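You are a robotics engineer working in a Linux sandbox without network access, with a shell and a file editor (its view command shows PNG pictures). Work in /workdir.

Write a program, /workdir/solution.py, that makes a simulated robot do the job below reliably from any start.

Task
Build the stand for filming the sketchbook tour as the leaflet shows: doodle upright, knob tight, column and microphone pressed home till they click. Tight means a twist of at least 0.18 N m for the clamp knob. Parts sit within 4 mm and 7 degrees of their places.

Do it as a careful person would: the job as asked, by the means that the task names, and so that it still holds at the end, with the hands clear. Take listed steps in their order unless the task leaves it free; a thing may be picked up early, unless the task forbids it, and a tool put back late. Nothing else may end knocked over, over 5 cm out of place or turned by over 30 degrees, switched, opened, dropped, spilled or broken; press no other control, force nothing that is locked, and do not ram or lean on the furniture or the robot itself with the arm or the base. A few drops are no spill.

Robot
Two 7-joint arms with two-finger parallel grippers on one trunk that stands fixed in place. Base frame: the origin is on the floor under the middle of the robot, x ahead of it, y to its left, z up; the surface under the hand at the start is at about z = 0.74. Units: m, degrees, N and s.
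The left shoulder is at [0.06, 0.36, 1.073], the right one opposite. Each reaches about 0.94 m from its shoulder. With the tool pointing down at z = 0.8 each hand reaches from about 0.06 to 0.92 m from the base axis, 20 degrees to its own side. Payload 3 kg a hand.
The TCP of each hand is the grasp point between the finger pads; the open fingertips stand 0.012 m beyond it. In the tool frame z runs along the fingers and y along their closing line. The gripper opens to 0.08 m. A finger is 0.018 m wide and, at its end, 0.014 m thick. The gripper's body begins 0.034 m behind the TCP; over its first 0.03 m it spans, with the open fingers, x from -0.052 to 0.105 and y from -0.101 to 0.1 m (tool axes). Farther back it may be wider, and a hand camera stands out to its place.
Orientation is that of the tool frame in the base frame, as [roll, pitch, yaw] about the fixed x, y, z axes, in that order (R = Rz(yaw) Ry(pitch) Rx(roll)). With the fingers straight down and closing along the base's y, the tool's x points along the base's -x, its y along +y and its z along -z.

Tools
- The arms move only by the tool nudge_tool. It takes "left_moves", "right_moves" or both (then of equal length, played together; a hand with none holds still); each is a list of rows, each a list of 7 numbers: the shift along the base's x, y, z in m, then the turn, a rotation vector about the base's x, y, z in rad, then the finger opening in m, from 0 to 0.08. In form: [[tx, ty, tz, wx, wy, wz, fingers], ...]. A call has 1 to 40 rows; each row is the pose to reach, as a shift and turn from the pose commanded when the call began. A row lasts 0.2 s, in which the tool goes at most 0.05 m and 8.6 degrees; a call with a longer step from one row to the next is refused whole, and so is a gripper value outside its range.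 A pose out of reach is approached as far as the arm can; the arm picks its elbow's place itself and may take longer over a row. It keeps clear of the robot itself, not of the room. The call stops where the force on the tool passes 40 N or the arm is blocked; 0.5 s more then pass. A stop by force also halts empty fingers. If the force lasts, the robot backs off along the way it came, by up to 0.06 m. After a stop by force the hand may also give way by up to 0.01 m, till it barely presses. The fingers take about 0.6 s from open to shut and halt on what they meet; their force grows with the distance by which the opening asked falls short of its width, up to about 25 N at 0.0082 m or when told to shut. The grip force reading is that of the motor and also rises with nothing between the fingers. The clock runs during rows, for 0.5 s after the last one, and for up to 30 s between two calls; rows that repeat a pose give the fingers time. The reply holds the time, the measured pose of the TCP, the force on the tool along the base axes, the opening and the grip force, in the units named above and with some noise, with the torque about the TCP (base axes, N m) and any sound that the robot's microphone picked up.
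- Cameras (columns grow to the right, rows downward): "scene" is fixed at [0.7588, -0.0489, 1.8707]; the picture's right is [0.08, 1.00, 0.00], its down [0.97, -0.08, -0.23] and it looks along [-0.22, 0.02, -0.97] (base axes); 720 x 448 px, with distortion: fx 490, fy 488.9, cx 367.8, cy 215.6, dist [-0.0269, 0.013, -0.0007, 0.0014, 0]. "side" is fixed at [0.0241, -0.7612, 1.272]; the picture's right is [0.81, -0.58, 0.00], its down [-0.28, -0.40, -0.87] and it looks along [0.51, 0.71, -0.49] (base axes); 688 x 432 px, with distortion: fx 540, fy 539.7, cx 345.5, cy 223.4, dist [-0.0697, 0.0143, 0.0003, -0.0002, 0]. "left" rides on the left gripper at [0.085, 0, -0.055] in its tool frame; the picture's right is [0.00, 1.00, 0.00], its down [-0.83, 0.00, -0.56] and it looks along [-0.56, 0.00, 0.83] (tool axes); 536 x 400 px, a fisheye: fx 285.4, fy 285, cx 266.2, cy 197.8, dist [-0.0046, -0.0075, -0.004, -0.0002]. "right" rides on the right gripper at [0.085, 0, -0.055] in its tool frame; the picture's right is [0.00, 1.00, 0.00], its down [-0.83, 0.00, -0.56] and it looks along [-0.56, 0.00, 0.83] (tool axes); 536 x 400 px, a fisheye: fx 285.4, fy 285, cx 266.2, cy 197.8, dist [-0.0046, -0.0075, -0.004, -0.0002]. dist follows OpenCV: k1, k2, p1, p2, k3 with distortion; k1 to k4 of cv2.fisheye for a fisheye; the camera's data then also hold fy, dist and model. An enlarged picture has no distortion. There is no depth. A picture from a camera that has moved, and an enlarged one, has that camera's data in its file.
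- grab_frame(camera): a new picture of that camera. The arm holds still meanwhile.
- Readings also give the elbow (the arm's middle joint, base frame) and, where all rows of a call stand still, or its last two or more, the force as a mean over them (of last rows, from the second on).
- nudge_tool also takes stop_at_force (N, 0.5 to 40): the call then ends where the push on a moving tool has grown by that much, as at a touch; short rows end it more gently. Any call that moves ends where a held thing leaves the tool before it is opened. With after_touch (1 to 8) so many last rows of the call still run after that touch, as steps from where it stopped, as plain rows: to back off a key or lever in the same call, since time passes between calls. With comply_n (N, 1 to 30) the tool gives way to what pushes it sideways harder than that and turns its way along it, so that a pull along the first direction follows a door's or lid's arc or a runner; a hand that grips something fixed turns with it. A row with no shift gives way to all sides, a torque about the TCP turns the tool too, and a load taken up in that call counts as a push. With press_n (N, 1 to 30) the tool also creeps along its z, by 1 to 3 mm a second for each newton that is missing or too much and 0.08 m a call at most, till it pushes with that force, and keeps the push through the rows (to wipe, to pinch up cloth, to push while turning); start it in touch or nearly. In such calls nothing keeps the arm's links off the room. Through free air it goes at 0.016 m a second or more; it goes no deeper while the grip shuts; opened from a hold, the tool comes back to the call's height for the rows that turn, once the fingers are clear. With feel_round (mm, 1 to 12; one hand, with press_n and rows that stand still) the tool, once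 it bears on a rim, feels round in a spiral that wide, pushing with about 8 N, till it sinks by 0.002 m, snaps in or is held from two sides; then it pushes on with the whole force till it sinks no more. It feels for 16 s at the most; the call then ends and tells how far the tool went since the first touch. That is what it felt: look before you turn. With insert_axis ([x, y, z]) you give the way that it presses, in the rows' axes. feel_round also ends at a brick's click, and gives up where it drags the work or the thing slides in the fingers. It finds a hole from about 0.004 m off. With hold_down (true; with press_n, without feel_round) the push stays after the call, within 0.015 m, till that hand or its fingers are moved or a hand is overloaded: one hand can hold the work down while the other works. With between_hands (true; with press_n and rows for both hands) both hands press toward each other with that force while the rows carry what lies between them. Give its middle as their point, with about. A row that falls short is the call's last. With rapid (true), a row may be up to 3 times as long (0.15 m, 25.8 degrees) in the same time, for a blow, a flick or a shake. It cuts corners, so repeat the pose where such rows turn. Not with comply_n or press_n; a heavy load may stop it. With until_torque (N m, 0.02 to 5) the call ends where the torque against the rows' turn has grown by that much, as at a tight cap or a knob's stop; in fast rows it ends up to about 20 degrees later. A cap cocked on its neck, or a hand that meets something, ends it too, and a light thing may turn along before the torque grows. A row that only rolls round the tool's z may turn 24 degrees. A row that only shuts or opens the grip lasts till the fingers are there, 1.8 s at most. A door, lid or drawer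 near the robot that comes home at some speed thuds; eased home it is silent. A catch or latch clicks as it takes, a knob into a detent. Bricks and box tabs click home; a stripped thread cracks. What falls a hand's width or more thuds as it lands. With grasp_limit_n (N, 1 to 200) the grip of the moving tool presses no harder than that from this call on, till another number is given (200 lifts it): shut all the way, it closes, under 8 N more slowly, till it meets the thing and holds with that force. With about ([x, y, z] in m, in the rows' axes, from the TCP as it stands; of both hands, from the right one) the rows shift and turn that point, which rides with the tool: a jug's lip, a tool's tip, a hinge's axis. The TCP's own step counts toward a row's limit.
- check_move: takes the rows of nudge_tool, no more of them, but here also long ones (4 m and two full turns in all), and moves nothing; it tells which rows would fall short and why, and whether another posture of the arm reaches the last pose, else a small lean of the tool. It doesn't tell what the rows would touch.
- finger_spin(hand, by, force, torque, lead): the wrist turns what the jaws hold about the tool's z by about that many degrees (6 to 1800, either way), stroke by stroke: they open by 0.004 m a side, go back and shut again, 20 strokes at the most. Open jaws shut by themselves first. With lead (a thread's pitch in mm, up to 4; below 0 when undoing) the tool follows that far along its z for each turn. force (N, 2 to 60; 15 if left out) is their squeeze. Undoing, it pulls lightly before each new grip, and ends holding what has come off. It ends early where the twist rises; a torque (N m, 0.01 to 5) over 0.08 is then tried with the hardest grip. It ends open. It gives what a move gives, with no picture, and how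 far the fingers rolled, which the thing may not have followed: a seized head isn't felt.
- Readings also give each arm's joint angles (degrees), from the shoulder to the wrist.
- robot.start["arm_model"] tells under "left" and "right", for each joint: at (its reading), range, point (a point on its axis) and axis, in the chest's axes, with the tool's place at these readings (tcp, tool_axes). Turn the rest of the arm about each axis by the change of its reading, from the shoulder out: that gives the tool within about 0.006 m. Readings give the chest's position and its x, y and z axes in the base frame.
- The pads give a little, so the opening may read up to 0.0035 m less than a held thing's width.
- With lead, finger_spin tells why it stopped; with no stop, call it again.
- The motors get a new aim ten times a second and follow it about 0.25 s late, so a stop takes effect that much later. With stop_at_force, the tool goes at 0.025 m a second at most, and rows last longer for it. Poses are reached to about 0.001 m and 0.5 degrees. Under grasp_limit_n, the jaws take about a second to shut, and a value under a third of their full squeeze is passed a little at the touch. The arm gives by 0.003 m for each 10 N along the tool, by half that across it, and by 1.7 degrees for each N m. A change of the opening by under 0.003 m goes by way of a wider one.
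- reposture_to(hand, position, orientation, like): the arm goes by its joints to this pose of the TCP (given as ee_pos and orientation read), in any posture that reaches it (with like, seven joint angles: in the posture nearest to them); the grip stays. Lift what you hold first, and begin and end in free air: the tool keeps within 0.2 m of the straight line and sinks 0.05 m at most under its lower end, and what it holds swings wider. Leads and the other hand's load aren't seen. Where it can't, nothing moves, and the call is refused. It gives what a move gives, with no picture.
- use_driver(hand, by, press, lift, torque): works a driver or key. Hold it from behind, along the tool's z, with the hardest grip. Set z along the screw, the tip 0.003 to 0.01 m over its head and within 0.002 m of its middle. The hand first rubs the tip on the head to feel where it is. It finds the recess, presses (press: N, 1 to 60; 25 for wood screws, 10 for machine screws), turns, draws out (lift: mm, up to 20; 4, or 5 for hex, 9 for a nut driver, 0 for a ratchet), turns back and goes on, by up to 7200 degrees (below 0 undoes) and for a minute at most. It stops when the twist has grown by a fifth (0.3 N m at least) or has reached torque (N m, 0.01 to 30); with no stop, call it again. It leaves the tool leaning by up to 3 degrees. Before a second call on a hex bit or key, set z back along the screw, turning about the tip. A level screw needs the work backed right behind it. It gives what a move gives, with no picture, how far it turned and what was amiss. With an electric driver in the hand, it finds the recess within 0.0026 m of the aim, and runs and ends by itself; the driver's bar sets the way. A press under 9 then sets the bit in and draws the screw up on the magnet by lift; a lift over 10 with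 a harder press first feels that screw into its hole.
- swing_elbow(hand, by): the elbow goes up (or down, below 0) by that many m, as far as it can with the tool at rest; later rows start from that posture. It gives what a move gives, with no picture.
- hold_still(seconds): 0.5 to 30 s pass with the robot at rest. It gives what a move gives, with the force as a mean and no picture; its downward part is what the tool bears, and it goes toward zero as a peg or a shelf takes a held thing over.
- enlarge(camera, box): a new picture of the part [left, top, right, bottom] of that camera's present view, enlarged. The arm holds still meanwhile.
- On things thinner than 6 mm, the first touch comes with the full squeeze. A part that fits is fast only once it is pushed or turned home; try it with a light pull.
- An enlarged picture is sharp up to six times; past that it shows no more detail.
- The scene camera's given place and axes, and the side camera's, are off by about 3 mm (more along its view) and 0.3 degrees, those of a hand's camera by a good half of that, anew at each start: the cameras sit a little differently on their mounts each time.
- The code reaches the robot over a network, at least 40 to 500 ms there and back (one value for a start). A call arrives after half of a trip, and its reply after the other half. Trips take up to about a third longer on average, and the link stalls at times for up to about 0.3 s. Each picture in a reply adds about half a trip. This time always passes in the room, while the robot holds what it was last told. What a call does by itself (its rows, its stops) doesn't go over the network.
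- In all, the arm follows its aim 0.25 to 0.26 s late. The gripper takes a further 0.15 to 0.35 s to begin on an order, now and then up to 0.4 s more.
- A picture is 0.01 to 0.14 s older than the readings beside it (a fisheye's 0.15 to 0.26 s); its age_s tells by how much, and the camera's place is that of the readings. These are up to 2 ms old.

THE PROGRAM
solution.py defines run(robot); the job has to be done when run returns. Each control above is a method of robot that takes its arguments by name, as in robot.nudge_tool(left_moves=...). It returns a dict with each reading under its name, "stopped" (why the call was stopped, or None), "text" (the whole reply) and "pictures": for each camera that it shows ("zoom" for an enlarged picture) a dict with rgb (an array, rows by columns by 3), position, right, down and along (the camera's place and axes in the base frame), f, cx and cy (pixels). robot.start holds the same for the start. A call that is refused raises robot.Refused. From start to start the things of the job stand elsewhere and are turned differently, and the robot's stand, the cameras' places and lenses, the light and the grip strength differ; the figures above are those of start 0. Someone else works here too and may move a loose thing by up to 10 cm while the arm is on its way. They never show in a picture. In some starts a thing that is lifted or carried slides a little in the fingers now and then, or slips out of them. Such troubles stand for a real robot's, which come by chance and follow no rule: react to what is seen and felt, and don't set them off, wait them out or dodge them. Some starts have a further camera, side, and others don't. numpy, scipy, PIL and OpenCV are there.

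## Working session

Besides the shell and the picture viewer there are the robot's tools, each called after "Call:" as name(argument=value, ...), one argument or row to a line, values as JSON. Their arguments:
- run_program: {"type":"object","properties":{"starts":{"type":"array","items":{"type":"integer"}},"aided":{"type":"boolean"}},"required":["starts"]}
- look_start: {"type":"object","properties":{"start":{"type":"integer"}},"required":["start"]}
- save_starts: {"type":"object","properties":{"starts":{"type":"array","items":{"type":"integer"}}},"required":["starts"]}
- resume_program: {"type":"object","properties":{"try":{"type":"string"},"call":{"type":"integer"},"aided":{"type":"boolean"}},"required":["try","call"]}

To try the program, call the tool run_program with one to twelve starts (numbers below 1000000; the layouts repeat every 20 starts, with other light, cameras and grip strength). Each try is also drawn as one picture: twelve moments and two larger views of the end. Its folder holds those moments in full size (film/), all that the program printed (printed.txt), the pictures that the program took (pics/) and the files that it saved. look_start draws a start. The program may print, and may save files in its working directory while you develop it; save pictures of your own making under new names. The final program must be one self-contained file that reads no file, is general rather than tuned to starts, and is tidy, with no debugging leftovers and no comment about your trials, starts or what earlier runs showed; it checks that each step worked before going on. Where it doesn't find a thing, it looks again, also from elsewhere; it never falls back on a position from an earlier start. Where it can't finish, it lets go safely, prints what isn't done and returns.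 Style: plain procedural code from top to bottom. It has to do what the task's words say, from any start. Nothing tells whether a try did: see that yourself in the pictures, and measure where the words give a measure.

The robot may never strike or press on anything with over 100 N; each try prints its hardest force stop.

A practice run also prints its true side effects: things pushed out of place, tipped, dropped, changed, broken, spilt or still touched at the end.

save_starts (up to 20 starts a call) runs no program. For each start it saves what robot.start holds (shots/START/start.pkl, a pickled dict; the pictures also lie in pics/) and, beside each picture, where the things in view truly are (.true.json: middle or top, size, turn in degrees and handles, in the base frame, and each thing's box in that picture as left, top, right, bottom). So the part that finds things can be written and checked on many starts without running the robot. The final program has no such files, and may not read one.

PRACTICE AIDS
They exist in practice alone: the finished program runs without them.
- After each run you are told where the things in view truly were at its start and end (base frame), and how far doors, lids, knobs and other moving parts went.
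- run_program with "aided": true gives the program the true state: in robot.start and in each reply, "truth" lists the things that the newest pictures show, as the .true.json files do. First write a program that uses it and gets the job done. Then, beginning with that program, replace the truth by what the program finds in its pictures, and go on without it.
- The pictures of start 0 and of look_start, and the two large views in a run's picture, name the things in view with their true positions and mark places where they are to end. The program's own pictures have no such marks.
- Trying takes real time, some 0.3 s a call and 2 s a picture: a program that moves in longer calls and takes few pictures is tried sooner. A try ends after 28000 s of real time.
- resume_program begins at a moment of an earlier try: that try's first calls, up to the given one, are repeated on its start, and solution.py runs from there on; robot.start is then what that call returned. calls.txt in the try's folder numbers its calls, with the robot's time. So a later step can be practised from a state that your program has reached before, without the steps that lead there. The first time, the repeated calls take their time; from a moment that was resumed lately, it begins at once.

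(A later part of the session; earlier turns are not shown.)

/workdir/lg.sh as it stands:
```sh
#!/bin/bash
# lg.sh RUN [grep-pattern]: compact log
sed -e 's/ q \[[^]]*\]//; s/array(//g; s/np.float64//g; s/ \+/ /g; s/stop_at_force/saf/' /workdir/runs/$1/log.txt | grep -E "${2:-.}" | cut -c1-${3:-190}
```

View /workdir/start0/pics/000_scene.png

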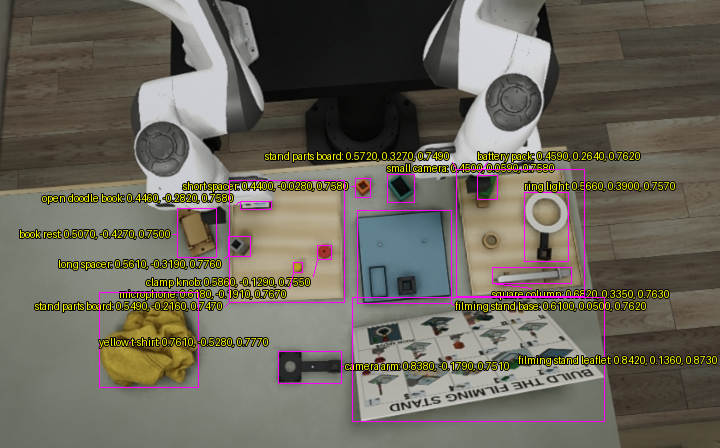

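```bash
cd /workdir && ./lg.sh 006_start1 . 200 | sed -n 35,135p; ls pics start0 start0/pics
```

```text
 #59 t106.5 nudge r 3 [369.1 -63.3 762.2 136.2 0.6 -0.6] F [0.0, 0.2, -0.1] o 0.0293 
 #60 t107.8 nudge r 4 [367.7 -64.4 802.5 136.2 0.6 -0.6] F [0.1, -0.6, -0.9] o 0.0293 
 #62 t113.7 nudge r 26 [ 617.5 -162.8 799.1 0.2 0.2 0.1] F [0.3, 0.0, -0.8] o 0.0293 
fit check_grip battery v [63] x1 score 0.69 moved [-0.99 0.27 0.33] [-0. -0.6 0.16] err [0.5 0.5 0.3] 0.1s
fit check_grip battery v [63] x13 score 0.73 moved [ 0.07 0.12 -0.09] [-0.02 0.12 0.15] err [0.4 0.6 0.4] 0.7s
fit refit_parent base v [64] x1 score 0.59 moved [0.17 0.8 0.1 ] [-0.04 -0.04 -0.07] err [1. 1. 0.5] 0.1s
 #65 t116.0 nudge r 3 [ 614.1 -161.8 788.6 -0.3 0. 0.8] F [0.1, 0.5, -1.1] o 0.0293 
 #66 t117.1 nudge r 3 [ 614.9 -160.3 786.4 0.2 -0. 0.8] F [-0.1, 1.1, -1.1] o 0.0293 
 #67 t118.3 nudge r 3 [ 615.7 -161.2 787.1 0.2 -0. 0.8] F [0.4, -0.5, -0.1] o 0.0293 
 #68 t119.4 nudge r 3 [ 615.7 -161.1 787.9 0.2 0.5 0.6] F [0.8, -0.3, -0.6] o 0.0293 
 #69 t120.8 nudge r 7 {'saf': 5} [ 616. -160.8 784.7 0.2 0.4 0.5] F [-0.3, 0.1, 0.6] o 0.0293 {'stopped': "stopped in row 4 (right hand): the force on the tool changed by as much as was asked; the com
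 #70 t122.3 nudge r 3 [ 616. -160.7 784.8 0.2 -0. 0.7] F [-0.2, 0.3, -0.8] o 0.0371 
 #71 t123.5 nudge r 3 [ 614.7 -160.8 824.9 0.1 0.2 0.5] F [0.3, -0.2, -0.6] o 0.0371 
fit put_in_place battery v [72] x1 score 0.92 moved [ 0.91 -0.11 6.1 ] [ 0.04 -3.25 1.46] err [-0. 0.8 1.8] 0.1s
===== rest at call 72
plan rest ('right', 'cost 3.5', 'tcp', [ -0. , -35.7, 23. ]), 'pick', [90., -1., -1.]), 'place', [90., 0., 0.]), 'fall', (0.0)) 2.5s
 #74 t129.7 nudge r 15 [ 557.5 -402.3 878.6 89.4 -1.4 -1.2] F [0.1, 0.9, -0.6] o 0.0799 
fit recognise rest v [75] x4 score 0.48 moved [-0.25 1.29 5. ] [1.44 0.73 0.09] err [ 0.9 -0.9 1.7] 0.3s
fit recognise rest v [75] x9 score 0.47 moved [ 0.05 -0.08 0.17] [-0.08 -0.01 0.02] err [ 1. -1. 1.8] 0.7s
fit refresh_neighbours right board v [75] x1 score 0.51 moved [ 0.82 -6.78 -0.01] [ 0.01 0.01 -2.35] err 0.1s
fit refresh_neighbours book v [75] x1 score 0.53 moved [1.3 0.63 0.81] [-0.25 0.26 -0.4 ] err [ 0.1 -0.8 0.8] 0.0s
plan rest ('right', 'cost 1.8', 'tcp', [-0., 0., 19.]), 'pick', [90., -0., -0.]), 'place', [90., 0., 0.]), 'fall', (0.0)) 0.4s
 #77 t132.9 nudge r 5 [ 477.7 -363.2 839.1 89.7 0.1 0.2] F [0.2, 0.3, -0.7] o 0.0799 
 #78 t134.1 nudge r 3 [ 480.1 -366. 842.7 89.7 -0.2 -0.2] F [0.4, 0.0, 0.7] o 0.0799 
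fit recognise rest v [75, 79] x4 score 0.52 moved [-0.45 0.35 -0.81] [ 0.38 0.05 -0.01] err [ 0.5 -0.7 1. ] 1.0s
fit recognise rest v [75, 79] x9 score 0.52 moved [-0. 0. -0.] [-0. -0. -0.] err [ 0.5 -0.7 1. ] 1.5s
plan rest ('right', 'cost 1.8', 'tcp', [-0., 0., 19.]), 'pick', [90., 0., -0.]), 'place', [90., 0., 0.]), 'fall', (0.0)) 0.4s
 #81 t138.3 nudge r 3 [ 479.3 -365.8 841.6 89.7 0.1 0.2] F [-1.2, 1.0, 0.7] o 0.0717 
 #82 t139.5 nudge r 3 [ 476.9 -366.8 804.8 89.8 0.5 -0. ] F [0.4, -0.4, 0.1] o 0.0717 
 #83 t140.6 nudge r 3 [ 479.3 -366.4 806.3 89.7 0.5 -0. ] F [0.0, -0.9, 0.2] o 0.0717 
 #84 t141.8 nudge r 3 [ 479.2 -366.4 806.2 89.7 0.5 -0. ] F [-0.1, -0.1, 0.7] o 0.0717 
 #85 t143.0 nudge r 3 [ 478.8 -365.4 806.3 89.4 -0. -0.1] F [-0.2, -0.2, -0.9] o 0.0717 
 #86 t145.7 nudge r 11 {'saf': 6} [ 478.6 -365.9 767.1 89.8 0.5 0.1] F [-0.6, 0.2, 0.6] o 0.0717 
 #87 t146.9 nudge r 3 [ 479. -365.4 765.4 89.8 0.5 -0. ] F [1.4, -1.2, -0.8] o 0.0717 
 #88 t148.0 nudge r 3 [ 477.7 -365.7 766.5 89.3 0.2 -0.4] F [-0.1, 0.2, 0.0] o 0.0717 
 #89 t149.2 nudge r 3 [ 477.8 -365.8 766.6 89.8 0.5 -0. ] F [0.4, 0.1, 0.1] o 0.0717 
 #90 t150.3 nudge r 3 [ 479.7 -365.7 766.4 89.3 0. 0.3] F [-0.5, -0.4, -0.1] o 0.0717 
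 #91 t151.9 nudge r 3 [ 479.7 -365.7 766.1 89.3 0. 0.3] F [0.4, 0.5, 0.5] o 0.057 
 #92 t153.2 nudge r 4 [ 478.5 -366.3 806.2 89.3 0. 0.3] F [0.7, 0.0, -0.4] o 0.057 
 #94 t157.1 nudge r 16 [531.7 -98.3 795.5 90.2 0.2 0.1] F [0.3, -0.3, 0.0] o 0.057 
fit check_grip rest v [95] x1 score 0.49 moved [ 0.09 -0.06 -0.81] [ 0. -0.19 0.12] err [-0.3 -1.4 1.3] 0.2s
fit check_grip rest v [95] x13 score 0.49 moved [-0.06 -0.01 0.11] [-0. -0.05 0.01] err [-0.2 -1.3 1.2] 2.6s
fit refit_parent base v [96] x1 score 0.51 moved [-0.22 -1.32 0.12] [0. 0. 0.09] err [ 0.8 -0.3 0.7] 0.2s
 #97 t161.6 nudge r 3 [ 530. -100.8 784.8 90.2 0.2 0.1] F [0.4, -0.2, -0.6] o 0.057 
 #98 t162.7 nudge r 3 [ 531.1 -100.4 785. 89.8 -0.5 0.2] F [-0.2, -0.3, -0.4] o 0.057 
 #99 t163.9 nudge r 3 [ 531.1 -100.4 785. 90.3 -0.4 0.2] F [-0.3, 0.6, -0.9] o 0.057 
 #100 t165.0 nudge r 3 [ 531. -100.2 784.6 89.9 0. 0.3] F [-0.4, -0.6, 0.2] o 0.057 
 #101 t167.1 nudge r 7 {'saf': 5} [ 530.7 -100.3 775. 89.9 0. 0.3] F [-0.7, -0.1, -0.7] o 0.057 {'stopped': "stopped in row 7 (right hand): the force on the tool changed by as much as was asked; the c
 #102 t168.7 nudge r 3 [ 531. -100.5 775.1 89.9 0. 0.3] F [0.0, 0.9, 0.4] o 0.0652 
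 #103 t169.9 nudge r 3 [ 531.6 -102.6 812.8 90. -0. 0.3] F [0.0, 0.7, -0.4] o 0.0652 
fit put_in_place rest v [104] x1 score 0.57 moved [0.45 0.12 2.44] [ 0.22 -0.28 -0.07] err [ 0.2 -1.2 1.6] 0.2s
===== book at call 104
plan book ('right', 'cost 1.5', 'tcp', [0. , 1.1, 9.7]), 'pick', [-91., 8., -1.]), 'place', [90., -7., 0.]), 'fall', (0.0)) 0.2s
 check: right hand would fall short: row 11 (row 11: joint 7 at its end (1 is at the shoulder); short by 0.003 m and 30.0 degrees; another posture of the arm reaches the last pose)
 check: right hand would fall short: row 13 (row 13: joint 7 at its end (1 is at the shoulder); short by 0.001 m and 31.0 degrees; another posture of the arm reaches the last pose)
 check: right hand would fall short: row 14, 15 (row 14: joint 2, 7 at its end (1 is at the shoulder); short by 0.004 m and 30.0 degrees; another posture of the arm reaches the last pose)
 #108 t174.2 repos r 0 {'position': [0.46130407774546234, -0.4925269189213067, 0.8754079198543376], 'orientation': [179.17385671625362, -7.739702825868192, 89.54516323918754], 'like': [-19.95800827382
 #109 t175.4 nudge r 3 [ 462. -492.9 876.6 -90.6 7.4 -0.8] F [-0.1, -0.4, 0.2] o 0.0798 
fit recognise book v [110] x4 score 0.58 moved [-0.14 2.11 -0.09] [-0.32 0.79 0.15] err [-0. 1.4 0.7] 0.1s
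fit recognise book v [110] x9 score 0.58 moved [0.1 0.1 0.36] [ 0.17 -0.7 0.06] err [0.1 1.5 1.1] 0.3s
fit refresh_neighbours right board v [110] x1 score 0.58 moved [ 1.63 6.04 -0. ] [-0.01 0.01 1.31] err 0.1s
plan book ('right', 'cost 1.5', 'tcp', [0. , 1.1, 9.7]), 'pick', [-90., 8., -1.]), 'place', [90., -7., 0.]), 'fall', (0.0)) 0.1s
 #112 t177.7 nudge r 5 [ 379.4 -484.5 837.5 -90. 7.8 -0.5] F [-0.2, 0.0, 0.3] o 0.0798 
 #113 t178.8 nudge r 3 [ 383.3 -484.1 840.8 -90.1 7.5 -0.9] F [-0.1, -0.2, -0.3] o 0.0798 
fit recognise book v [110, 114] x4 score 0.62 moved [ 0.19 -0.28 0.21] [ 0.42 0.41 -0.07] err [0.3 1.2 1.3] 0.4s
fit recognise book v [110, 114] x9 score 0.62 moved [0. 0. 0.01] [-0. 0.01 0. ] err [0.3 1.2 1.3] 0.8s
plan book ('right', 'cost 1.5', 'tcp', [0. , 1.1, 9.7]), 'pick', [-90., 8., -0.]), 'place', [90., -7., 0.]), 'fall', (0.0)) 0.1s
 #116 t181.4 nudge r 3 [ 382.8 -484.9 839.7 -90.5 7.8 -0.6] F [0.4, -0.1, -0.6] o 0.0629 
 #117 t182.5 nudge r 3 [ 383.5 -480. 804.9 -90.6 8. -0.2] F [0.5, 0.4, -0.3] o 0.0629 
 #118 t183.7 nudge r 3 [ 382.7 -480.8 804.7 -90.3 8.3 -0.3] F [0.4, -0.6, -0.6] o 0.0629 
 #119 t184.8 nudge r 3 [ 383.7 -481.7 806. -90.2 8.3 -0.3] F [-0.5, -0.4, 0.0] o 0.0629 
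 #120 t186.0 nudge r 3 [ 383.1 -480.2 806.3 -90.2 7.7 -0.5] F [-0.6, -0.8, -0.3] o 0.0629 
 #121 t188.8 nudge r 11 {'saf': 6} [ 383.8 -474.5 766.9 -90.7 8. -0.1] F [-1.0, -0.1, 0.1] o 0.0629 
 #122 t189.9 nudge r 3 [ 382.6 -475.7 765.7 -90.2 8. -0.6] F [0.6, -0.2, 0.9] o 0.0629 
 #123 t191.1 nudge r 3 [ 383.1 -474.5 766.3 -90.5 8.2 -0.3] F [0.0, 0.7, 0.1] o 0.0629 
 #124 t192.2 nudge r 3 [ 383.9 -475. 766.2 -90.5 8.2 -0.3] F [0.2, -0.9, -0.1] o 0.0629 
 #125 t193.3 nudge r 3 [ 382.9 -475.1 764.8 -90.5 7.5 -0.5] F [-0.1, 0.3, -0.3] o 0.0629 
 #126 t194.9 nudge r 3 [ 382.9 -475.1 764.7 -90.5 7.5 -0.5] F [-0.2, -0.6, 0.0] o 0.0479 
 #127 t196.2 nudge r 4 [ 382.6 -474.4 805.5 -90.5 7.5 -0.5] F [-0.8, -0.9, 0.0] o 0.0479 
 check: right hand would fall short: row 13, 14 (row 13: joint 7 at its end (1 is at the shoulder); short by 0.009 m and 129.0 degrees; another posture of the arm reaches the last pose)
 check: right hand would fall short: row 13, 14, 15 (row 13: joint 7 at its end (1 is at the shoulder); short by 0.01 m and 130.0 degrees; another posture of the arm reaches the last pose)
 check: right hand would fall short: row 15, 16, 17, 18 (row 15: joint 7 at its end (1 is at the shoulder); short by 0.01 m and 131.0 degrees; another posture of the arm reaches the last pose)
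 #131 t199.6 repos r 0 {'position': [0.5308855620754409, -0.09920334881013008, 0.799935824091049], 'orientation': [179.8100089651307, -7.412830317144994, -90.01200353993063], 'like': [32.7236023650816
 #132 t200.8 nudge r 3 [530.6 -99.1 799.9 90.2 -7.5 0.2] F [0.2, 0.4, -0.1] o 0.0479 
fit check_grip book v [133] x1 score 0.47 moved [-0.23 -0.32 -0.98] [ 0.07 -0.75 -0.03] err [-0.1 0.1 0.4] 0.1s
fit check_grip book v [133] x13 score 0.42 moved [-0.38 0.05 -2.17] [-0.1 -6.93 -0.04] err [-0.1 0.8 2.5] 1.1s
fit refit_parent rest v [134] x1 score 0.48 moved [0.15 1.03 0.01] [-0. -0. 0.02] err [-0.1 -0.3 -0.8] 0.1s
 #135 t203.7 nudge r 4 [531.3 -98.5 785.9 90.1 -14.5 0.1] F [-1.5, -1.5, 4.6] o 0.0479 
 #136 t204.8 nudge r 3 [531.1 -98.1 786.2 89.6 -15.2 0.1] F [-1.9, -0.8, 8.0] o 0.0479 
 #137 t206.0 nudge r 3 [531.4 -98. 786. 90.2 -15.1 0. ] F [-0.4, -0.6, 8.7] o 0.0479 
 #138 t207.1 nudge r 3 [531.3 -97.8 785.5 89.8 -14.8 0.2] F [-1.7, 0.0, 10.6] o 0.0479 
 #139 t208.4 nudge r 7 {'saf': 5} [530.9 -98.7 784.6 89.9 -14.8 0.3] F [-0.3, 0.5, 2.2] o 0.0479 {'stopped': "stopped in row 4 (right hand): the force on the tool changed by as much as was asked; the 
 #140 t209.9 nudge r 3 [530.3 -99.5 784.6 89.9 -15.5 0.2] F [0.0, -0.2, 0.0] o 0.0556 
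 #141 t211.1 nudge r 3 [527.8 -89.5 824. 89.9 -15.5 0.2] F [0.3, 0.7, 1.0] o 0.0556 
fit put_in_place book v [142] x1 score 0.45 moved [ 0.09 -0.68 1.54] [-0.81 0.4 0.51] err [ 1. 0. -3.] 0.1s
===== column at call 142
plan column ('left', 'cost 5.6', 'tcp', [ 0. , 2.6, 91.5]), 'pick', [-94., 29., -2.]), 'place', [-90., -60., 0.]), 'fall', (0.0)) 0.3s
 #144 t216.5 nudge r 21 [ 273.1 -621.6 1099.2 -29.8 -0. -0.2] F [0.4, -0.4, 0.3] o 0.0556 
 #146 t221.8 nudge l 23 [532. 118.8 862.5 -93.4 29.4 -2.4] F [-0.4, 0.2, -0.5] o 0.08 
fit recognise column v [147] x4 score 0.67 moved [ 3.22 2.13 -8.31] [ 3.73 -0.76 1.4 ] err [ 2.6 2.3 -5.5] 0.3s
fit recognise column v [147] x9 score 0.68 moved [ 0.06 0.05 -0.15] [0.04 0. 0.02] err [ 2.7 2.4 -5.6] 0.6s
pics:

start0:
pics

start0/pics:
000_left.json
000_left.png
000_right.json
000_right.png
000_scene.json
000_scene.png
000_side.json
000_side.png
```

```bash
cd /workdir && cat > dev/e4.py <<'EOF'
import numpy as np
from scipy.spatial.transform import Rotation
np.set_printoptions(suppress=True,precision=2,linewidth=200)
def run(robot):
    f=open('log.txt','w')
    R=dict(robot.start); h='right'
    st=dict(p=np.array(R[h+'_ee_pos']),r=Rotation.from_euler('xyz',R[h+'_orientation'],degrees=True))
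    def show(tag,r):
        p=np.array(r[h+'_ee_pos']);q=Rotation.from_euler('xyz',r[h+'_orientation'],degrees=True)
        print(tag,'t%.1f'%r['time'],'cmd',st['p']*1e3,'err',(p-st['p'])*1e3,np.degrees((q*st['r'].inv()).as_rotvec()),'q',r[h+'_joint angles'],r['stopped'] or '',file=f,flush=True)
    def go(tag,d,n=1,hold=0,**k):
        d=np.array(d,float)*1e-3
        rows=[[*map(float,d*min(1,(i+1)/n)),0,0,0,0.08] for i in range(n+hold)]
        r=robot.nudge_tool(right_moves=rows,**k);st['p']=st['p']+d;show(tag,r)
    go('big',(0,60,-100),4)
    for i in range(3): go('hold',(0,0,0),2)
    show('still',robot.hold_still(seconds=2))
    for i in range(10): go('x+',(0.3,0,0),1,1)
    for i in range(10): go('x-',(-0.3,0,0),1,1)
    for i in range(6): go('y+',(0,0.4,0),1,1)
    for i in range(8): go('z-',(0,0,-0.5),1,1)
    for i in range(5): go('z-3',(0,0,-3),2,1)
    for i in range(3): go('z+3',(0,0,3),2,1)
    for i in range(3): go('z-3saf',(0,0,-3),2,1,stop_at_force=5)
    for d in [(50,0,0),(-50,0,0),(0,50,0),(0,-50,0),(0,0,50),(0,0,-50)]:
        go('mid',d,2);go('hold',(0,0,0),3)
    for d in [(50,0,0),(-50,0,0),(0,50,0),(0,-50,0),(0,0,50),(0,0,-50)]:
        go('slow',d,10,2)
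EOF
cp dev/e4.py solution.py
```

```text
(no output)
```

Call:
run_program(
  starts=[1],
)

```text
start 1: the program ran to its end; ended at 82 s after 68 calls; force stops 0; side effects: none; picture: runs/007_start1/film.png
truly, at the start (base frame, m): long spacer middle [0.675, -0.445, 0.77], turned -154.0 degrees; ring light middle [0.473, 0.23, 0.757], turned -94.0 degrees; short spacer middle [0.667, -0.53, 0.758], turned 96.0 degrees; camera arm middle [0.676, -0.294, 0.751], turned 5.0 degrees; small camera middle [0.372, -0.179, 0.758], turned 120.0 degrees; battery pack middle [0.368, -0.063, 0.75], turned 46.0 degrees; book rest middle [0.478, -0.365, 0.756], turned -90.0 degrees; open doodle book middle [0.383, -0.475, 0.758], turned -90.0 degrees; square column middle [0.616, 0.17, 0.763], turned -110.0 degrees; clamp knob middle [0.527, -0.5, 0.755], turned 132.0 degrees; microphone middle [0.439, -0.227, 0.761], turned 22.0 degrees; stand parts board middle [0.483, -0.405, 0.747], turned -90.0 degrees; filming stand base middle [0.56, -0.1, 0.762], turned -90.0 degrees; stand parts board middle [0.505, 0.17, 0.749], turned -94.0 degrees; yellow t-shirt middle [0.711, -0.678, 0.777], its own corners (two of the hem, then the upper outer ends) [[0.63, -0.634, 0.742], [0.798, -0.609, 0.752], [0.776, -0.664, 0.741], [0.676, -0.679, 0.741]], the middle of its top edge [0.798, -0.739, 0.746], 19% lying open; filming stand leaflet middle [0.843, -0.074, 0.873], turned -89.0 degrees
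truly, at the end (base frame, m): long spacer middle [0.675, -0.445, 0.77], turned -154.0 degrees; ring light middle [0.473, 0.23, 0.757], turned -94.0 degrees; short spacer middle [0.667, -0.53, 0.758], turned 96.0 degrees; camera arm middle [0.676, -0.294, 0.751], turned 5.0 degrees; small camera middle [0.372, -0.179, 0.758], turned 120.0 degrees; battery pack middle [0.368, -0.063, 0.75], turned 46.0 degrees; book rest middle [0.478, -0.365, 0.756], turned -90.0 degrees; open doodle book middle [0.383, -0.475, 0.758], turned -90.0 degrees; square column middle [0.616, 0.17, 0.763], turned -110.0 degrees; clamp knob middle [0.527, -0.5, 0.755], turned 132.0 degrees; microphone middle [0.439, -0.227, 0.761], turned 22.0 degrees; stand parts board middle [0.483, -0.405, 0.747], turned -90.0 degrees; filming stand base middle [0.56, -0.1, 0.762], turned -90.0 degrees; yellow t-shirt middle [0.711, -0.678, 0.777], its own corners (two of the hem, then the upper outer ends) [[0.63, -0.634, 0.742], [0.798, -0.609, 0.752], [0.776, -0.664, 0.741], [0.676, -0.679, 0.741]], the middle of its top edge [0.798, -0.739, 0.746], 19% lying open; stand parts board middle [0.505, 0.17, 0.749], turned -94.0 degrees; filming stand leaflet middle [0.843, -0.074, 0.873], turned -89.0 degrees
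```

```bash
cd /workdir && cut -c1-175 runs/007_start1/log.txt | sed 's/ \+/ /g'
```

```text
big t1.4 cmd [ 424. -474.3 891.5] err [-0.9 -1.9 1.1] [-0.1 -0. 0. ] q [-23.4, -8.1, 6.0, 159.5, 1.6, 28.5, -18.9] 
hold t2.3 cmd [ 424. -474.3 891.5] err [-1. -1.5 0.9] [0. 0. 0.1] q [-23.3, -8.1, 6.0, 159.6, 1.8, 28.5, -19.0] 
hold t3.3 cmd [ 424. -474.3 891.5] err [-1. -1.5 0.9] [0. 0. 0.1] q [-23.4, -8.1, 6.0, 159.6, 1.8, 28.5, -19.0] 
hold t4.2 cmd [ 424. -474.3 891.5] err [-1. -1.5 0.9] [0. 0. 0.1] q [-23.4, -8.1, 6.0, 159.6, 1.8, 28.5, -19.0] 
still t6.8 cmd [ 424. -474.3 891.5] err [-1. -1.5 0.9] [0. 0. 0.1] q [-23.4, -8.1, 6.0, 159.6, 1.8, 28.5, -19.0] 
x+ t7.7 cmd [ 424.3 -474.3 891.5] err [-0.5 -1.7 0.5] [0. 0. 0.] q [-23.4, -8.0, 6.0, 159.5, 1.7, 28.5, -19.0] 
x+ t8.7 cmd [ 424.6 -474.3 891.5] err [-0.4 -0.8 0.5] [0. 0. 0.1] q [-23.3, -7.9, 6.1, 159.4, 1.8, 28.5, -18.8] 
x+ t9.6 cmd [ 424.9 -474.3 891.5] err [-0.9 -0.8 -0.7] [0. 0. 0.] q [-23.3, -7.7, 6.1, 159.4, 1.7, 28.3, -18.8] 
x+ t10.6 cmd [ 425.2 -474.3 891.5] err [-1.2 -0.8 -0.6] [0. 0. 0.] q [-23.3, -7.7, 6.1, 159.4, 1.7, 28.3, -18.8] 
x+ t11.5 cmd [ 425.5 -474.3 891.5] err [-0.6 -0.9 -0.6] [0. 0. 0.] q [-23.3, -7.6, 6.1, 159.3, 1.7, 28.3, -18.8] 
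x+ t12.5 cmd [ 425.8 -474.3 891.5] err [-0.9 -0.9 -0.6] [0. 0. 0.] q [-23.3, -7.6, 6.1, 159.3, 1.7, 28.3, -18.8] 
x+ t13.4 cmd [ 426.1 -474.3 891.5] err [-1.2 -0.9 -0.6] [0. 0. 0.] q [-23.3, -7.6, 6.1, 159.3, 1.7, 28.3, -18.8] 
x+ t14.4 cmd [ 426.4 -474.3 891.5] err [-0. -0.4 -0.3] [0. 0. 0.1] q [-23.2, -7.4, 6.2, 159.1, 1.7, 28.3, -18.6] 
x+ t15.3 cmd [ 426.7 -474.3 891.5] err [0.3 0.2 0.5] [0. 0. 0.1] q [-23.2, -7.6, 6.2, 159.0, 1.7, 28.6, -18.5] 
x+ t16.3 cmd [ 427. -474.3 891.5] err [1.4 0.2 0.8] [0. 0. 0.1] q [-23.1, -7.4, 6.3, 158.8, 1.7, 28.6, -18.5] 
x- t17.2 cmd [ 426.7 -474.3 891.5] err [ 0.8 -0.8 -0.3] [0. 0. 0.] q [-23.2, -7.3, 6.2, 158.9, 1.6, 28.4, -18.6] 
x- t18.2 cmd [ 426.4 -474.3 891.5] err [ 1.1 -0.7 -0.2] [0. 0. 0.] q [-23.2, -7.3, 6.2, 158.9, 1.6, 28.4, -18.6] 
x- t19.1 cmd [ 426.1 -474.3 891.5] err [ 0.2 -1.1 -0.5] [0. 0. 0.] q [-23.2, -7.5, 6.1, 159.1, 1.7, 28.4, -18.7] 
x- t20.1 cmd [ 425.8 -474.3 891.5] err [ 0.4 -0.2 0.6] [0. 0. 0.1] q [-23.2, -7.7, 6.1, 159.1, 1.7, 28.5, -18.6] 
x- t21.0 cmd [ 425.5 -474.3 891.5] err [ 0.4 -0.1 -0.3] [0. 0. 0.] q [-23.2, -7.5, 6.1, 159.1, 1.7, 28.4, -18.6] 
x- t21.9 cmd [ 425.2 -474.3 891.5] err [-0.3 0.2 -0.4] [0. 0. 0.1] q [-23.1, -7.7, 6.2, 159.3, 1.7, 28.3, -18.6] 
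x- t22.9 cmd [ 424.9 -474.3 891.5] err [-0.5 0.6 0.6] [0. 0. 0.1] q [-23.1, -8.0, 6.2, 159.5, 1.8, 28.4, -18.6] 
x- t23.8 cmd [ 424.6 -474.3 891.5] err [-0.1 0.3 0.3] [0. 0. 0.1] q [-23.1, -7.9, 6.1, 159.4, 1.8, 28.4, -18.6] 
x- t24.8 cmd [ 424.3 -474.3 891.5] err [0.4 0.4 1.4] [0. 0. 0.] q [-23.1, -8.1, 6.1, 159.4, 1.8, 28.6, -18.6] 
x- t25.7 cmd [ 424. -474.3 891.5] err [ 0.1 -0.4 0.1] [0. 0. 0.] q [-23.2, -7.9, 6.1, 159.5, 1.7, 28.4, -18.8] 
y+ t26.7 cmd [ 424. -473.9 891.5] err [-0.9 -0.2 0.1] [0. 0. 0.] q [-23.1, -8.1, 6.1, 159.6, 1.8, 28.4, -18.7] 
y+ t27.6 cmd [ 424. -473.5 891.5] err [-1.6 -0.1 1.3] [0. 0. 0.1] q [-23.1, -8.4, 6.1, 159.8, 1.9, 28.6, -18.8] 
y+ t28.6 cmd [ 424. -473.1 891.5] err [-1.7 -0.5 0.3] [0. 0. 0.] q [-23.1, -8.2, 6.1, 159.8, 1.8, 28.4, -18.7] 
y+ t29.5 cmd [ 424. -472.7 891.5] err [-0.1 -0.6 0.1] [0. 0. 0.1] q [-23.1, -8.0, 6.1, 159.6, 1.8, 28.4, -18.6] 
y+ t30.5 cmd [ 424. -472.3 891.5] err [-0.5 -0.3 0.7] [0. 0. 0.1] q [-23.0, -8.2, 6.2, 159.7, 1.8, 28.5, -18.5] 
y+ t31.5 cmd [ 424. -471.9 891.5] err [-1.4 -0.1 -0.1] [0. 0. 0.1] q [-23.0, -8.1, 6.2, 159.8, 1.8, 28.3, -18.5] 
z- t32.4 cmd [ 424. -471.9 891. ] err [-0.4 -0.5 -0. ] [0. 0. 0.] q [-23.0, -8.0, 6.2, 159.7, 1.8, 28.3, -18.5] 
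z- t33.3 cmd [ 424. -471.9 890.5] err [-0.6 -0.5 -0.5] [0. 0. 0.] q [-23.0, -7.8, 6.2, 159.7, 1.8, 28.1, -18.5] 
z- t34.3 cmd [ 424. -471.9 890. ] err [-0.6 -0.5 0.2] [0. 0. 0.] q [-23.0, -7.8, 6.2, 159.7, 1.8, 28.1, -18.5] 
z- t35.2 cmd [ 424. -471.9 889.5] err [ 0. 0.4 -0.1] [0. 0. 0.1] q [-22.9, -7.6, 6.3, 159.7, 1.8, 27.9, -18.3] 
z- t36.2 cmd [ 424. -471.9 889. ] err [0.1 0.4 0.5] [0. 0. 0.] q [-22.9, -7.6, 6.3, 159.7, 1.8, 27.9, -18.3] 
z- t37.1 cmd [ 424. -471.9 888.5] err [ 0.2 0.4 -0.3] [0. 0. 0.] q [-22.9, -7.4, 6.3, 159.7, 1.7, 27.7, -18.3] 
z- t38.1 cmd [ 424. -471.9 888. ] err [-1. 0.9 -0.9] [0. 0. 0.] q [-22.9, -7.4, 6.3, 159.9, 1.7, 27.5, -18.3] 
z- t39.0 cmd [ 424. -471.9 887.5] err [ 0. 0.3 -0.3] [0. 0. 0.] q [-23.0, -7.2, 6.3, 159.7, 1.7, 27.5, -18.3] 
z-3 t40.2 cmd [ 424. -471.9 884.5] err [-0.2 -0.3 -0.4] [0. 0. 0.1] q [-23.0, -6.6, 6.2, 159.8, 1.6, 26.9, -18.3] 
z-3 t41.3 cmd [ 424. -471.9 881.5] err [ 0.5 1.3 -0. ] [0. 0. 0.] q [-22.9, -6.1, 6.3, 159.7, 1.5, 26.4, -18.0] 
z-3 t42.5 cmd [ 424. -471.9 878.5] err [ 0.5 1. -0.1] [0. 0. 0.] q [-22.9, -5.5, 6.3, 159.7, 1.4, 25.8, -17.9] 
z-3 t43.6 cmd [ 424. -471.9 875.5] err [ 0.7 1. -0. ] [0. 0. 0.] q [-23.0, -5.0, 6.3, 159.8, 1.3, 25.2, -17.8] 
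z-3 t44.8 cmd [ 424. -471.9 872.5] err [-0.4 -0. 0.6] [0. 0. 0.] q [-23.1, -4.5, 6.2, 159.8, 1.2, 24.7, -18.0] 
z+3 t45.9 cmd [ 424. -471.9 875.5] err [-0.7 0.1 0.2] [0. 0. 0.] q [-23.0, -5.1, 6.2, 159.9, 1.3, 25.2, -18.1] 
z+3 t47.0 cmd [ 424. -471.9 878.5] err [-0.9 0.1 0.5] [0. 0. 0.] q [-23.0, -5.8, 6.2, 159.9, 1.4, 25.9, -18.2] 
z+3 t48.2 cmd [ 424. -471.9 881.5] err [-0.8 -0. -0.3] [0. 0. 0.] q [-22.9, -6.2, 6.1, 159.9, 1.5, 26.3, -18.2] 
z-3saf t49.4 cmd [ 424. -471.9 878.5] err [-1. 0.2 -0. ] [0. 0. 0.] q [-23.0, -5.7, 6.1, 159.9, 1.4, 25.8, -18.1] 
z-3saf t50.5 cmd [ 424. -471.9 875.5] err [-0.7 -0. 0.1] [0. 0. 0.] q [-23.0, -5.2, 6.1, 160.0, 1.3, 25.2, -18.1] 
z-3saf t51.6 cmd [ 424. -471.9 872.5] err [-0.8 0.2 -0.6] [0. 0. 0.] q [-23.0, -4.4, 6.1, 160.0, 1.1, 24.5, -18.0] 
mid t52.6 cmd [ 474. -471.9 872.5] err [-1.8 -0.6 1.1] [-0. 0.1 0. ] q [-22.2, 1.9, 6.9, 151.3, -0.6, 27.0, -14.8] 
hold t53.8 cmd [ 474. -471.9 872.5] err [-2.1 -0.4 1.1] [0. 0. 0.1] q [-22.2, 1.8, 6.9, 151.4, -0.5, 26.8, -14.9] 
mid t54.8 cmd [ 424. -471.9 872.5] err [-2.8 -0.2 -0. ] [ 0. -0.1 -0. ] q [-22.7, -4.8, 5.7, 160.4, 1.3, 24.3, -18.2] 
hold t55.9 cmd [ 424. -471.9 872.5] err [-2.6 -0.2 0.1] [0. 0. 0.] q [-22.7, -4.7, 5.7, 160.2, 1.1, 24.5, -18.1] 
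mid t56.9 cmd [ 424. -421.9 872.5] err [-1.2 -0.1 0.5] [-0.1 -0. 0. ] q [-18.9, -6.5, 9.8, 162.1, 2.4, 24.2, -11.3] 
hold t58.0 cmd [ 424. -421.9 872.5] err [-1.2 0.1 0.6] [0. 0. 0.] q [-18.8, -6.5, 9.7, 162.1, 2.7, 24.3, -11.6] 
mid t58.9 cmd [ 424. -471.9 872.5] err [-0.5 -1.3 1.4] [0.1 0. 0.1] q [-22.3, -4.7, 5.2, 159.8, 1.3, 24.9, -18.4] 
hold t60.1 cmd [ 424. -471.9 872.5] err [-0.7 -1.3 1.4] [0. 0. 0.] q [-22.3, -4.7, 5.2, 159.9, 1.0, 24.8, -18.1] 
mid t61.0 cmd [ 424. -471.9 922.5] err [1.2 0.3 0.6] [0. 0. 0.1] q [-21.6, -13.3, 4.9, 158.7, 2.0, 34.6, -18.5] 
hold t62.2 cmd [ 424. -471.9 922.5] err [ 1.1 -0. 0.4] [0. 0. 0.] q [-21.6, -13.2, 4.9, 158.6, 2.0, 34.6, -18.5] 
mid t63.1 cmd [ 424. -471.9 872.5] err [ 0.9 1.6 -2.1] [-0. 0.1 0. ] q [-21.8, -3.8, 5.1, 159.6, 0.8, 24.3, -17.4] 
hold t64.3 cmd [ 424. -471.9 872.5] err [ 1.2 1.5 -1.9] [0. 0. 0.] q [-21.7, -3.9, 5.1, 159.7, 0.9, 24.2, -17.5] 
slow t67.2 cmd [ 474. -471.9 872.5] err [-1.4 0.3 0.9] [0. 0. 0.] q [-20.9, 1.9, 5.7, 151.3, -0.4, 26.8, -14.9] 
slow t70.3 cmd [ 424. -471.9 872.5] err [ 0.8 0.1 -0. ] [0. 0. 0.] q [-21.5, -4.3, 4.6, 159.7, 0.8, 24.6, -17.7] 
slow t73.2 cmd [ 424. -421.9 872.5] err [-0.5 -0.2 0.4] [0. 0. 0.] q [-17.6, -6.3, 8.5, 162.0, 2.3, 24.3, -11.3] 
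slow t76.2 cmd [ 424. -471.9 872.5] err [-0.2 -0.1 -0.5] [0. 0. 0.] q [-21.1, -4.3, 4.1, 159.8, 0.8, 24.5, -17.7] 
slow t79.1 cmd [ 424. -471.9 922.5] err [-0.3 -0.5 -0.3] [0. 0. 0.] q [-23.6, -13.3, 6.9, 158.9, 2.8, 34.4, -19.2] 
slow t82.1 cmd [ 424. -471.9 872.5] err [-1.5 -1.1 0.3] [0. 0. 0.] q [-24.0, -4.6, 6.9, 160.0, 1.3, 24.6, -18.3] 
```

```bash
cd /workdir && cat > dev/e5.py <<'EOF'
import numpy as np
from scipy.spatial.transform import Rotation
np.set_printoptions(suppress=True,precision=2,linewidth=200)
def run(robot):
    f=open('log.txt','w')
    R=dict(robot.start); h='right'
    st=dict(p=np.array(R[h+'_ee_pos']),r=Rotation.from_euler('xyz',R[h+'_orientation'],degrees=True))
    def show(tag,r):
        p=np.array(r[h+'_ee_pos']);q=Rotation.from_euler('xyz',r[h+'_orientation'],degrees=True)
        st['m']=p
        print(tag,'t%.1f'%r['time'],'err',(p-st['p'])*1e3,np.degrees((q*st['r'].inv()).as_rotvec()).round(1),r['stopped'] or '',file=f,flush=True)
    def go(tag,d,n=1,hold=0,w=(0,0,0),**k):
        d=np.array(d,float)*1e-3;w=np.radians(w)
        rows=[[*map(float,d*min(1,(i+1)/n)),*map(float,w*min(1,(i+1)/n)),0.08] for i in range(n+hold)]
        r=robot.nudge_tool(right_moves=rows,**k);st['p']=st['p']+d;st['r']=Rotation.from_rotvec(w)*st['r'];show(tag,r);return r
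    go('big',(100,100,0),4)
    for i in range(8): go('yaw',(0,0,0),1,1,w=(0,0,0.2))
    for i in range(5): go('pitch',(0,0,0),1,1,w=(0,0.3,0))
    for i in range(10): go('tiny',(0.01*(-1)**i,0,0),1,1)
    for i in range(10): go('z-2',(0,0,-2),1,1)
    for i in range(6): go('z+10',(0,0,10),5,1)
    for i in range(4):
        r=go('press',(0,0,0),4,press_n=5,insert_axis=[0,0,-1])
        if i==0: print(r['text'],file=f)
    for i in range(2): go('hold',(0,0,0),2)
    for i in range(3): go('z+2',(0,0,2),1,1)
    for i in range(3): go('comply',(0,0,-4),2,1,comply_n=2)
    for i in range(3): go('z+2',(0,0,2),1,1)
EOF
cp dev/e5.py solution.py
```

```text
(no output)
```

Call:
run_program(
  starts=[1],
)

```text
start 1: the program ran to its end; ended at 60 s after 55 calls; force stops 0; side effects: none; picture: runs/008_start1/film.png
truly, at the start (base frame, m): long spacer middle [0.675, -0.445, 0.77], turned -154.0 degrees; ring light middle [0.473, 0.23, 0.757], turned -94.0 degrees; short spacer middle [0.667, -0.53, 0.758], turned 96.0 degrees; camera arm middle [0.676, -0.294, 0.751], turned 5.0 degrees; small camera middle [0.372, -0.179, 0.758], turned 120.0 degrees; battery pack middle [0.368, -0.063, 0.75], turned 46.0 degrees; book rest middle [0.478, -0.365, 0.756], turned -90.0 degrees; open doodle book middle [0.383, -0.475, 0.758], turned -90.0 degrees; square column middle [0.616, 0.17, 0.763], turned -110.0 degrees; clamp knob middle [0.527, -0.5, 0.755], turned 132.0 degrees; microphone middle [0.439, -0.227, 0.761], turned 22.0 degrees; stand parts board middle [0.483, -0.405, 0.747], turned -90.0 degrees; filming stand base middle [0.56, -0.1, 0.762], turned -90.0 degrees; stand parts board middle [0.505, 0.17, 0.749], turned -94.0 degrees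; yellow t-shirt middle [0.711, -0.678, 0.777], its own corners (two of the hem, then the upper outer ends) [[0.63, -0.634, 0.742], [0.798, -0.609, 0.752], [0.776, -0.664, 0.741], [0.676, -0.679, 0.741]], the middle of its top edge [0.798, -0.739, 0.746], 19% lying open; filming stand leaflet middle [0.843, -0.074, 0.873], turned -89.0 degrees
truly, at the end (base frame, m): long spacer middle [0.675, -0.445, 0.77], turned -154.0 degrees; ring light middle [0.473, 0.23, 0.757], turned -94.0 degrees; short spacer middle [0.667, -0.53, 0.758], turned 96.0 degrees; camera arm middle [0.676, -0.294, 0.751], turned 5.0 degrees; small camera middle [0.372, -0.179, 0.758], turned 120.0 degrees; battery pack middle [0.368, -0.063, 0.75], turned 46.0 degrees; book rest middle [0.478, -0.365, 0.756], turned -90.0 degrees; open doodle book middle [0.383, -0.475, 0.758], turned -90.0 degrees; square column middle [0.616, 0.17, 0.763], turned -110.0 degrees; clamp knob middle [0.527, -0.5, 0.755], turned 132.0 degrees; microphone middle [0.439, -0.227, 0.761], turned 22.0 degrees; stand parts board middle [0.483, -0.405, 0.747], turned -90.0 degrees; filming stand base middle [0.56, -0.1, 0.762], turned -90.0 degrees; stand parts board middle [0.505, 0.17, 0.749], turned -94.0 degrees; yellow t-shirt middle [0.711, -0.678, 0.777], its own corners (two of the hem, then the upper outer ends) [[0.63, -0.634, 0.742], [0.798, -0.609, 0.752], [0.776, -0.664, 0.741], [0.676, -0.679, 0.741]], the middle of its top edge [0.798, -0.739, 0.746], 19% lying open; filming stand leaflet middle [0.843, -0.074, 0.873], turned -89.0 degrees
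```

```bash
cd /workdir && cut -c1-900 runs/008_start1/log.txt | sed 's/ \+/ /g'
```

```text
big t1.4 err [-0.9 -2. 0.5] [-0.1 0.2 0. ] 
yaw t2.3 err [-1.1 -1.8 0.5] [ 0. 0. -0.2] 
yaw t3.3 err [-0.6 -1. 0.6] [ 0. -0. 0.2] 
yaw t4.2 err [-0.6 -1. 0.6] [ 0. 0. -0.1] 
yaw t5.2 err [-0.6 -1. 0.6] [ 0. 0. -0.3] 
yaw t6.1 err [-0.6 -1.1 -0.6] [ 0. 0. -0.] 
yaw t7.1 err [-0.6 -1.1 -0.5] [ 0. 0. -0.2] 
yaw t8.0 err [ 0.1 -0.1 -0.2] [0. 0. 0.1] 
yaw t8.9 err [ 0.1 -0.2 -0.2] [ 0. 0. -0.1] 
pitch t9.9 err [ 0.1 -0.2 -0.2] [-0. -0.3 -0.1] 
pitch t10.8 err [ 0.3 -0.2 -0.1] [-0.2 0.1 -0.1] 
pitch t11.8 err [ 0.2 -0.2 -0.2] [-0.1 -0.2 -0.1] 
pitch t12.7 err [ 0.1 -0.2 0.7] [ 0.1 -0.1 -0.1] 
pitch t13.7 err [ 0.1 -0.2 0.6] [ 0.1 -0.4 -0.1] 
tiny t14.6 err [ 0.09 -0.2 0.6 ] [ 0.1 -0.4 -0.1] 
tiny t15.6 err [ 0.1 -0.2 0.6] [ 0.1 -0.4 -0.1] 
tiny t16.5 err [ 0.09 -0.2 0.6 ] [ 0.1 -0.4 -0.1] 
tiny t17.5 err [ 0.1 -0.2 0.6] [ 0.1 -0.4 -0.1] 
tiny t18.4 err [ 0.09 -0.2 0.6 ] [ 0.1 -0.4 -0.1] 
tiny t19.4 err [ 0.1 -0.2 0.6] [ 0.1 -0.4 -0.1] 
tiny t20.3 err [ 0.09 -0.2 0.6 ] [ 0.1 -0.4 -0.1] 
tiny t21.2 err [ 0.1 -0.2 0.6] [ 0.1 -0.4 -0.1] 
tiny t22.2 err [ 0.09 -0.2 0.6 ] [ 0.1 -0.4 -0.1] 
tiny t23.1 err [ 0.1 -0.2 0.6] [ 0.1 -0.4 -0.1] 
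z-2 t24.1 err [ 0.1 -0.2 0.6] [ 0.1 -0.4 -0.1] 
z-2 t25.0 err [-0.5 -0.3 1.1] [ 0.1 -0.4 -0.1] 
z-2 t26.0 err [-0.4 -0.2 0.4] [ 0.1 -0.4 -0.1] 
z-2 t26.9 err [-0.4 -0.1 0. ] [ 0.1 -0.4 -0.1] 
z-2 t27.9 err [-0.4 0. 1.3] [ 0.1 -0.4 -0.1] 
z-2 t28.8 err [-0.5 -0.1 0. ] [ 0.1 -0.4 -0.1] 
z-2 t29.8 err [-0.4 0. 0.1] [ 0.1 -0.4 -0.1] 
z-2 t30.7 err [-0.7 -0.3 -0.1] [ 0.1 -0.4 -0.1] 
z-2 t31.6 err [-0.6 -0.5 -0.3] [ 0.1 -0.4 -0.1] 
z-2 t32.6 err [-0.2 0.6 -0.1] [ 0.1 -0.4 -0.1] 
z+10 t34.3 err [-0.7 -0.2 0.3] [ 0.1 -0.4 -0.1] 
z+10 t36.1 err [-0.1 0.6 0.7] [-0. -0. -0.1] 
z+10 t37.8 err [0.7 0.3 1.1] [-0. -0. -0.1] 
z+10 t39.6 err [ 0.5 0.1 -1.2] [-0. -0. -0.1] 
z+10 t41.3 err [-0.2 -1.1 -0.9] [-0. -0. -0.1] 
z+10 t43.0 err [ 0.4 -0.1 0.2] [-0. -0. -0.1] 
press t44.4 err [ 0.2 0.1 -8.7] [-0. -0. -0.1] 
time: 44.4
left_ee_pos: [0.4845, -0.0198, 1.0672]
left_orientation: [-180.0, 0.0, -179.9]
left_wrist_force: [-0.4, 0.2, -0.5]
left_mean force: [0.08, -0.01, -0.02]
left_ft_torque: [0.02, 0.03, 0.01]
left_opening: 0.08
left_finger_force: 0.1
left_joint angles: [37.5, 4.0, 4.4, 114.2, -0.3, 61.9, 42.1]
left_elbow: [0.1408, 0.292, 1.3828]
right_ee_pos: [0.5242, -0.4342, 1.0228]
right_orientation: [-180.0, -1.5, -178.5]
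right_wrist_force: [-0.6, 0.6, -0.7]
right_mean force: [0.25, 0.22, -0.07]
right_ft_torque: [0.02, -0.02, 0.01]
right_opening: 0.0799
right_finger_force: 0.0
right_joint angles: [-19.6, -9.2, 10.4, 136.2, 1.7, 54.4, -11.9]
right_elbow: [0.0918, -0.3569, 1.3999]
right joints allow a turn about the tool's z of: [130.0, -200.0]
chest position: [0.0002, 0.0001, 1.073]
chest axes: [[1.0, 0.0, 0.0], [0.0, 1.0, 0.0], [0.0, 0.0, 1.0]]
press t45.8 err [ 0.4 0.1 -16.6] [-0. -0. -0.1] 
press t47.1 err [ 0.8 0. -24.6] [-0. -0. -0.1] 
press t48.4 err [ 0.5 0. -33.4] [-0. -0. -0.1] 
hold t49.4 err [ 0.5 0. -33.5] [-0. -0. -0.1] 
hold t50.3 err [ 0.5 0. -33.5] [-0. -0. -0.1] 
z+2 t51.3 err [ -0.1 -0.2 -32.9] [-0. -0. -0.1] 
z+2 t52.2 err [ -0.7 0.2 -32.6] [-0. -0. -0.1] 
z+2 t53.2 err [ 0.5 -0.4 -32.2] [-0. -0. -0.1] 
comply t54.3 err [ -0.1 -0.1 -32.3] [-0. -0. -0.1] 
comply t55.5 err [ 0.2 0. -32.2] [-0. -0. -0.1] 
comply t56.7 err [ 0.3 -0.2 -32. ] [-0. -0. -0.1] 
z+2 t57.6 err [ -0.7 0.4 -31.9] [-0. -0. -0.1] 
z+2 t58.5 err [ -0.6 0.5 -32.1] [-0. -0. -0.1] 
z+2 t59.5 err [ -0.5 0.5 -33. ] [-0. -0. -0.1] 
```

```bash
cd /workdir && python3 - <<'EOF'
s=open('dev/e5.py').read()
s=s[:s.index("    go('big'")]+'''    go('big',(100,100,0),4)
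    for i in range(8): go('c x',(0.3,0,0),1,1,comply_n=30)
    for i in range(5): go('c yaw',(0,0,0),1,1,w=(0,0,0.2),comply_n=30)
    for i in range(4): go('c pitch',(0,0,0),1,1,w=(0,0.2,0),comply_n=30)
    for i in range(6): go('c z-10',(0,0,-10),5,1,comply_n=30)
    for d in [(50,0,0),(0,50,0),(-50,0,0),(0,-50,0),(0,0,50),(0,0,-50)]:
        go('mid',d,2);go('c hold',(0,0,0),2,comply_n=30);go('c +',(0,0,-0.5),1,1,comply_n=30)
    for d in [(50,0,0),(0,50,0),(-50,0,0),(0,-50,0),(0,0,50),(0,0,-50)]:
        go('c mid',d,4,1,comply_n=30)
    for i in range(4): go('c saf',(0,0,-6),3,1,comply_n=30,stop_at_force=5)
'''
open('dev/e6.py','w').write(s)
EOF
cp dev/e6.py solution.py
```

```text
(no output)
```

Call:
run_program(
  starts=[1],
)

```text
start 1: the program ran to its end; ended at 60 s after 52 calls; force stops 0; side effects: none; picture: runs/009_start1/film.png
truly, at the start (base frame, m): long spacer middle [0.675, -0.445, 0.77], turned -154.0 degrees; ring light middle [0.473, 0.23, 0.757], turned -94.0 degrees; short spacer middle [0.667, -0.53, 0.758], turned 96.0 degrees; camera arm middle [0.676, -0.294, 0.751], turned 5.0 degrees; small camera middle [0.372, -0.179, 0.758], turned 120.0 degrees; battery pack middle [0.368, -0.063, 0.75], turned 46.0 degrees; book rest middle [0.478, -0.365, 0.756], turned -90.0 degrees; open doodle book middle [0.383, -0.475, 0.758], turned -90.0 degrees; square column middle [0.616, 0.17, 0.763], turned -110.0 degrees; clamp knob middle [0.527, -0.5, 0.755], turned 132.0 degrees; microphone middle [0.439, -0.227, 0.761], turned 22.0 degrees; stand parts board middle [0.483, -0.405, 0.747], turned -90.0 degrees; filming stand base middle [0.56, -0.1, 0.762], turned -90.0 degrees; stand parts board middle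 [0.505, 0.17, 0.749], turned -94.0 degrees; yellow t-shirt middle [0.711, -0.678, 0.777], its own corners (two of the hem, then the upper outer ends) [[0.63, -0.634, 0.742], [0.798, -0.609, 0.752], [0.776, -0.664, 0.741], [0.676, -0.679, 0.741]], the middle of its top edge [0.798, -0.739, 0.746], 19% lying open; filming stand leaflet middle [0.843, -0.074, 0.873], turned -89.0 degrees
truly, at the end (base frame, m): long spacer middle [0.675, -0.445, 0.77], turned -154.0 degrees; ring light middle [0.473, 0.23, 0.757], turned -94.0 degrees; short spacer middle [0.667, -0.53, 0.758], turned 96.0 degrees; camera arm middle [0.676, -0.294, 0.751], turned 5.0 degrees; small camera middle [0.372, -0.179, 0.758], turned 120.0 degrees; battery pack middle [0.368, -0.063, 0.75], turned 46.0 degrees; book rest middle [0.478, -0.365, 0.756], turned -90.0 degrees; open doodle book middle [0.383, -0.475, 0.758], turned -90.0 degrees; square column middle [0.616, 0.17, 0.763], turned -110.0 degrees; clamp knob middle [0.527, -0.5, 0.755], turned 132.0 degrees; microphone middle [0.439, -0.227, 0.761], turned 22.0 degrees; stand parts board middle [0.483, -0.405, 0.747], turned -90.0 degrees; yellow t-shirt middle [0.711, -0.678, 0.777], its own corners (two of the hem, then the upper outer ends) [[0.63, -0.634, 0.742], [0.798, -0.609, 0.752], [0.776, -0.664, 0.741], [0.676, -0.679, 0.741]], the middle of its top edge [0.798, -0.739, 0.746], 19% lying open; filming stand base middle [0.56, -0.1, 0.762], turned -90.0 degrees; stand parts board middle [0.505, 0.17, 0.749], turned -94.0 degrees; filming stand leaflet middle [0.843, -0.074, 0.873], turned -89.0 degrees
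```

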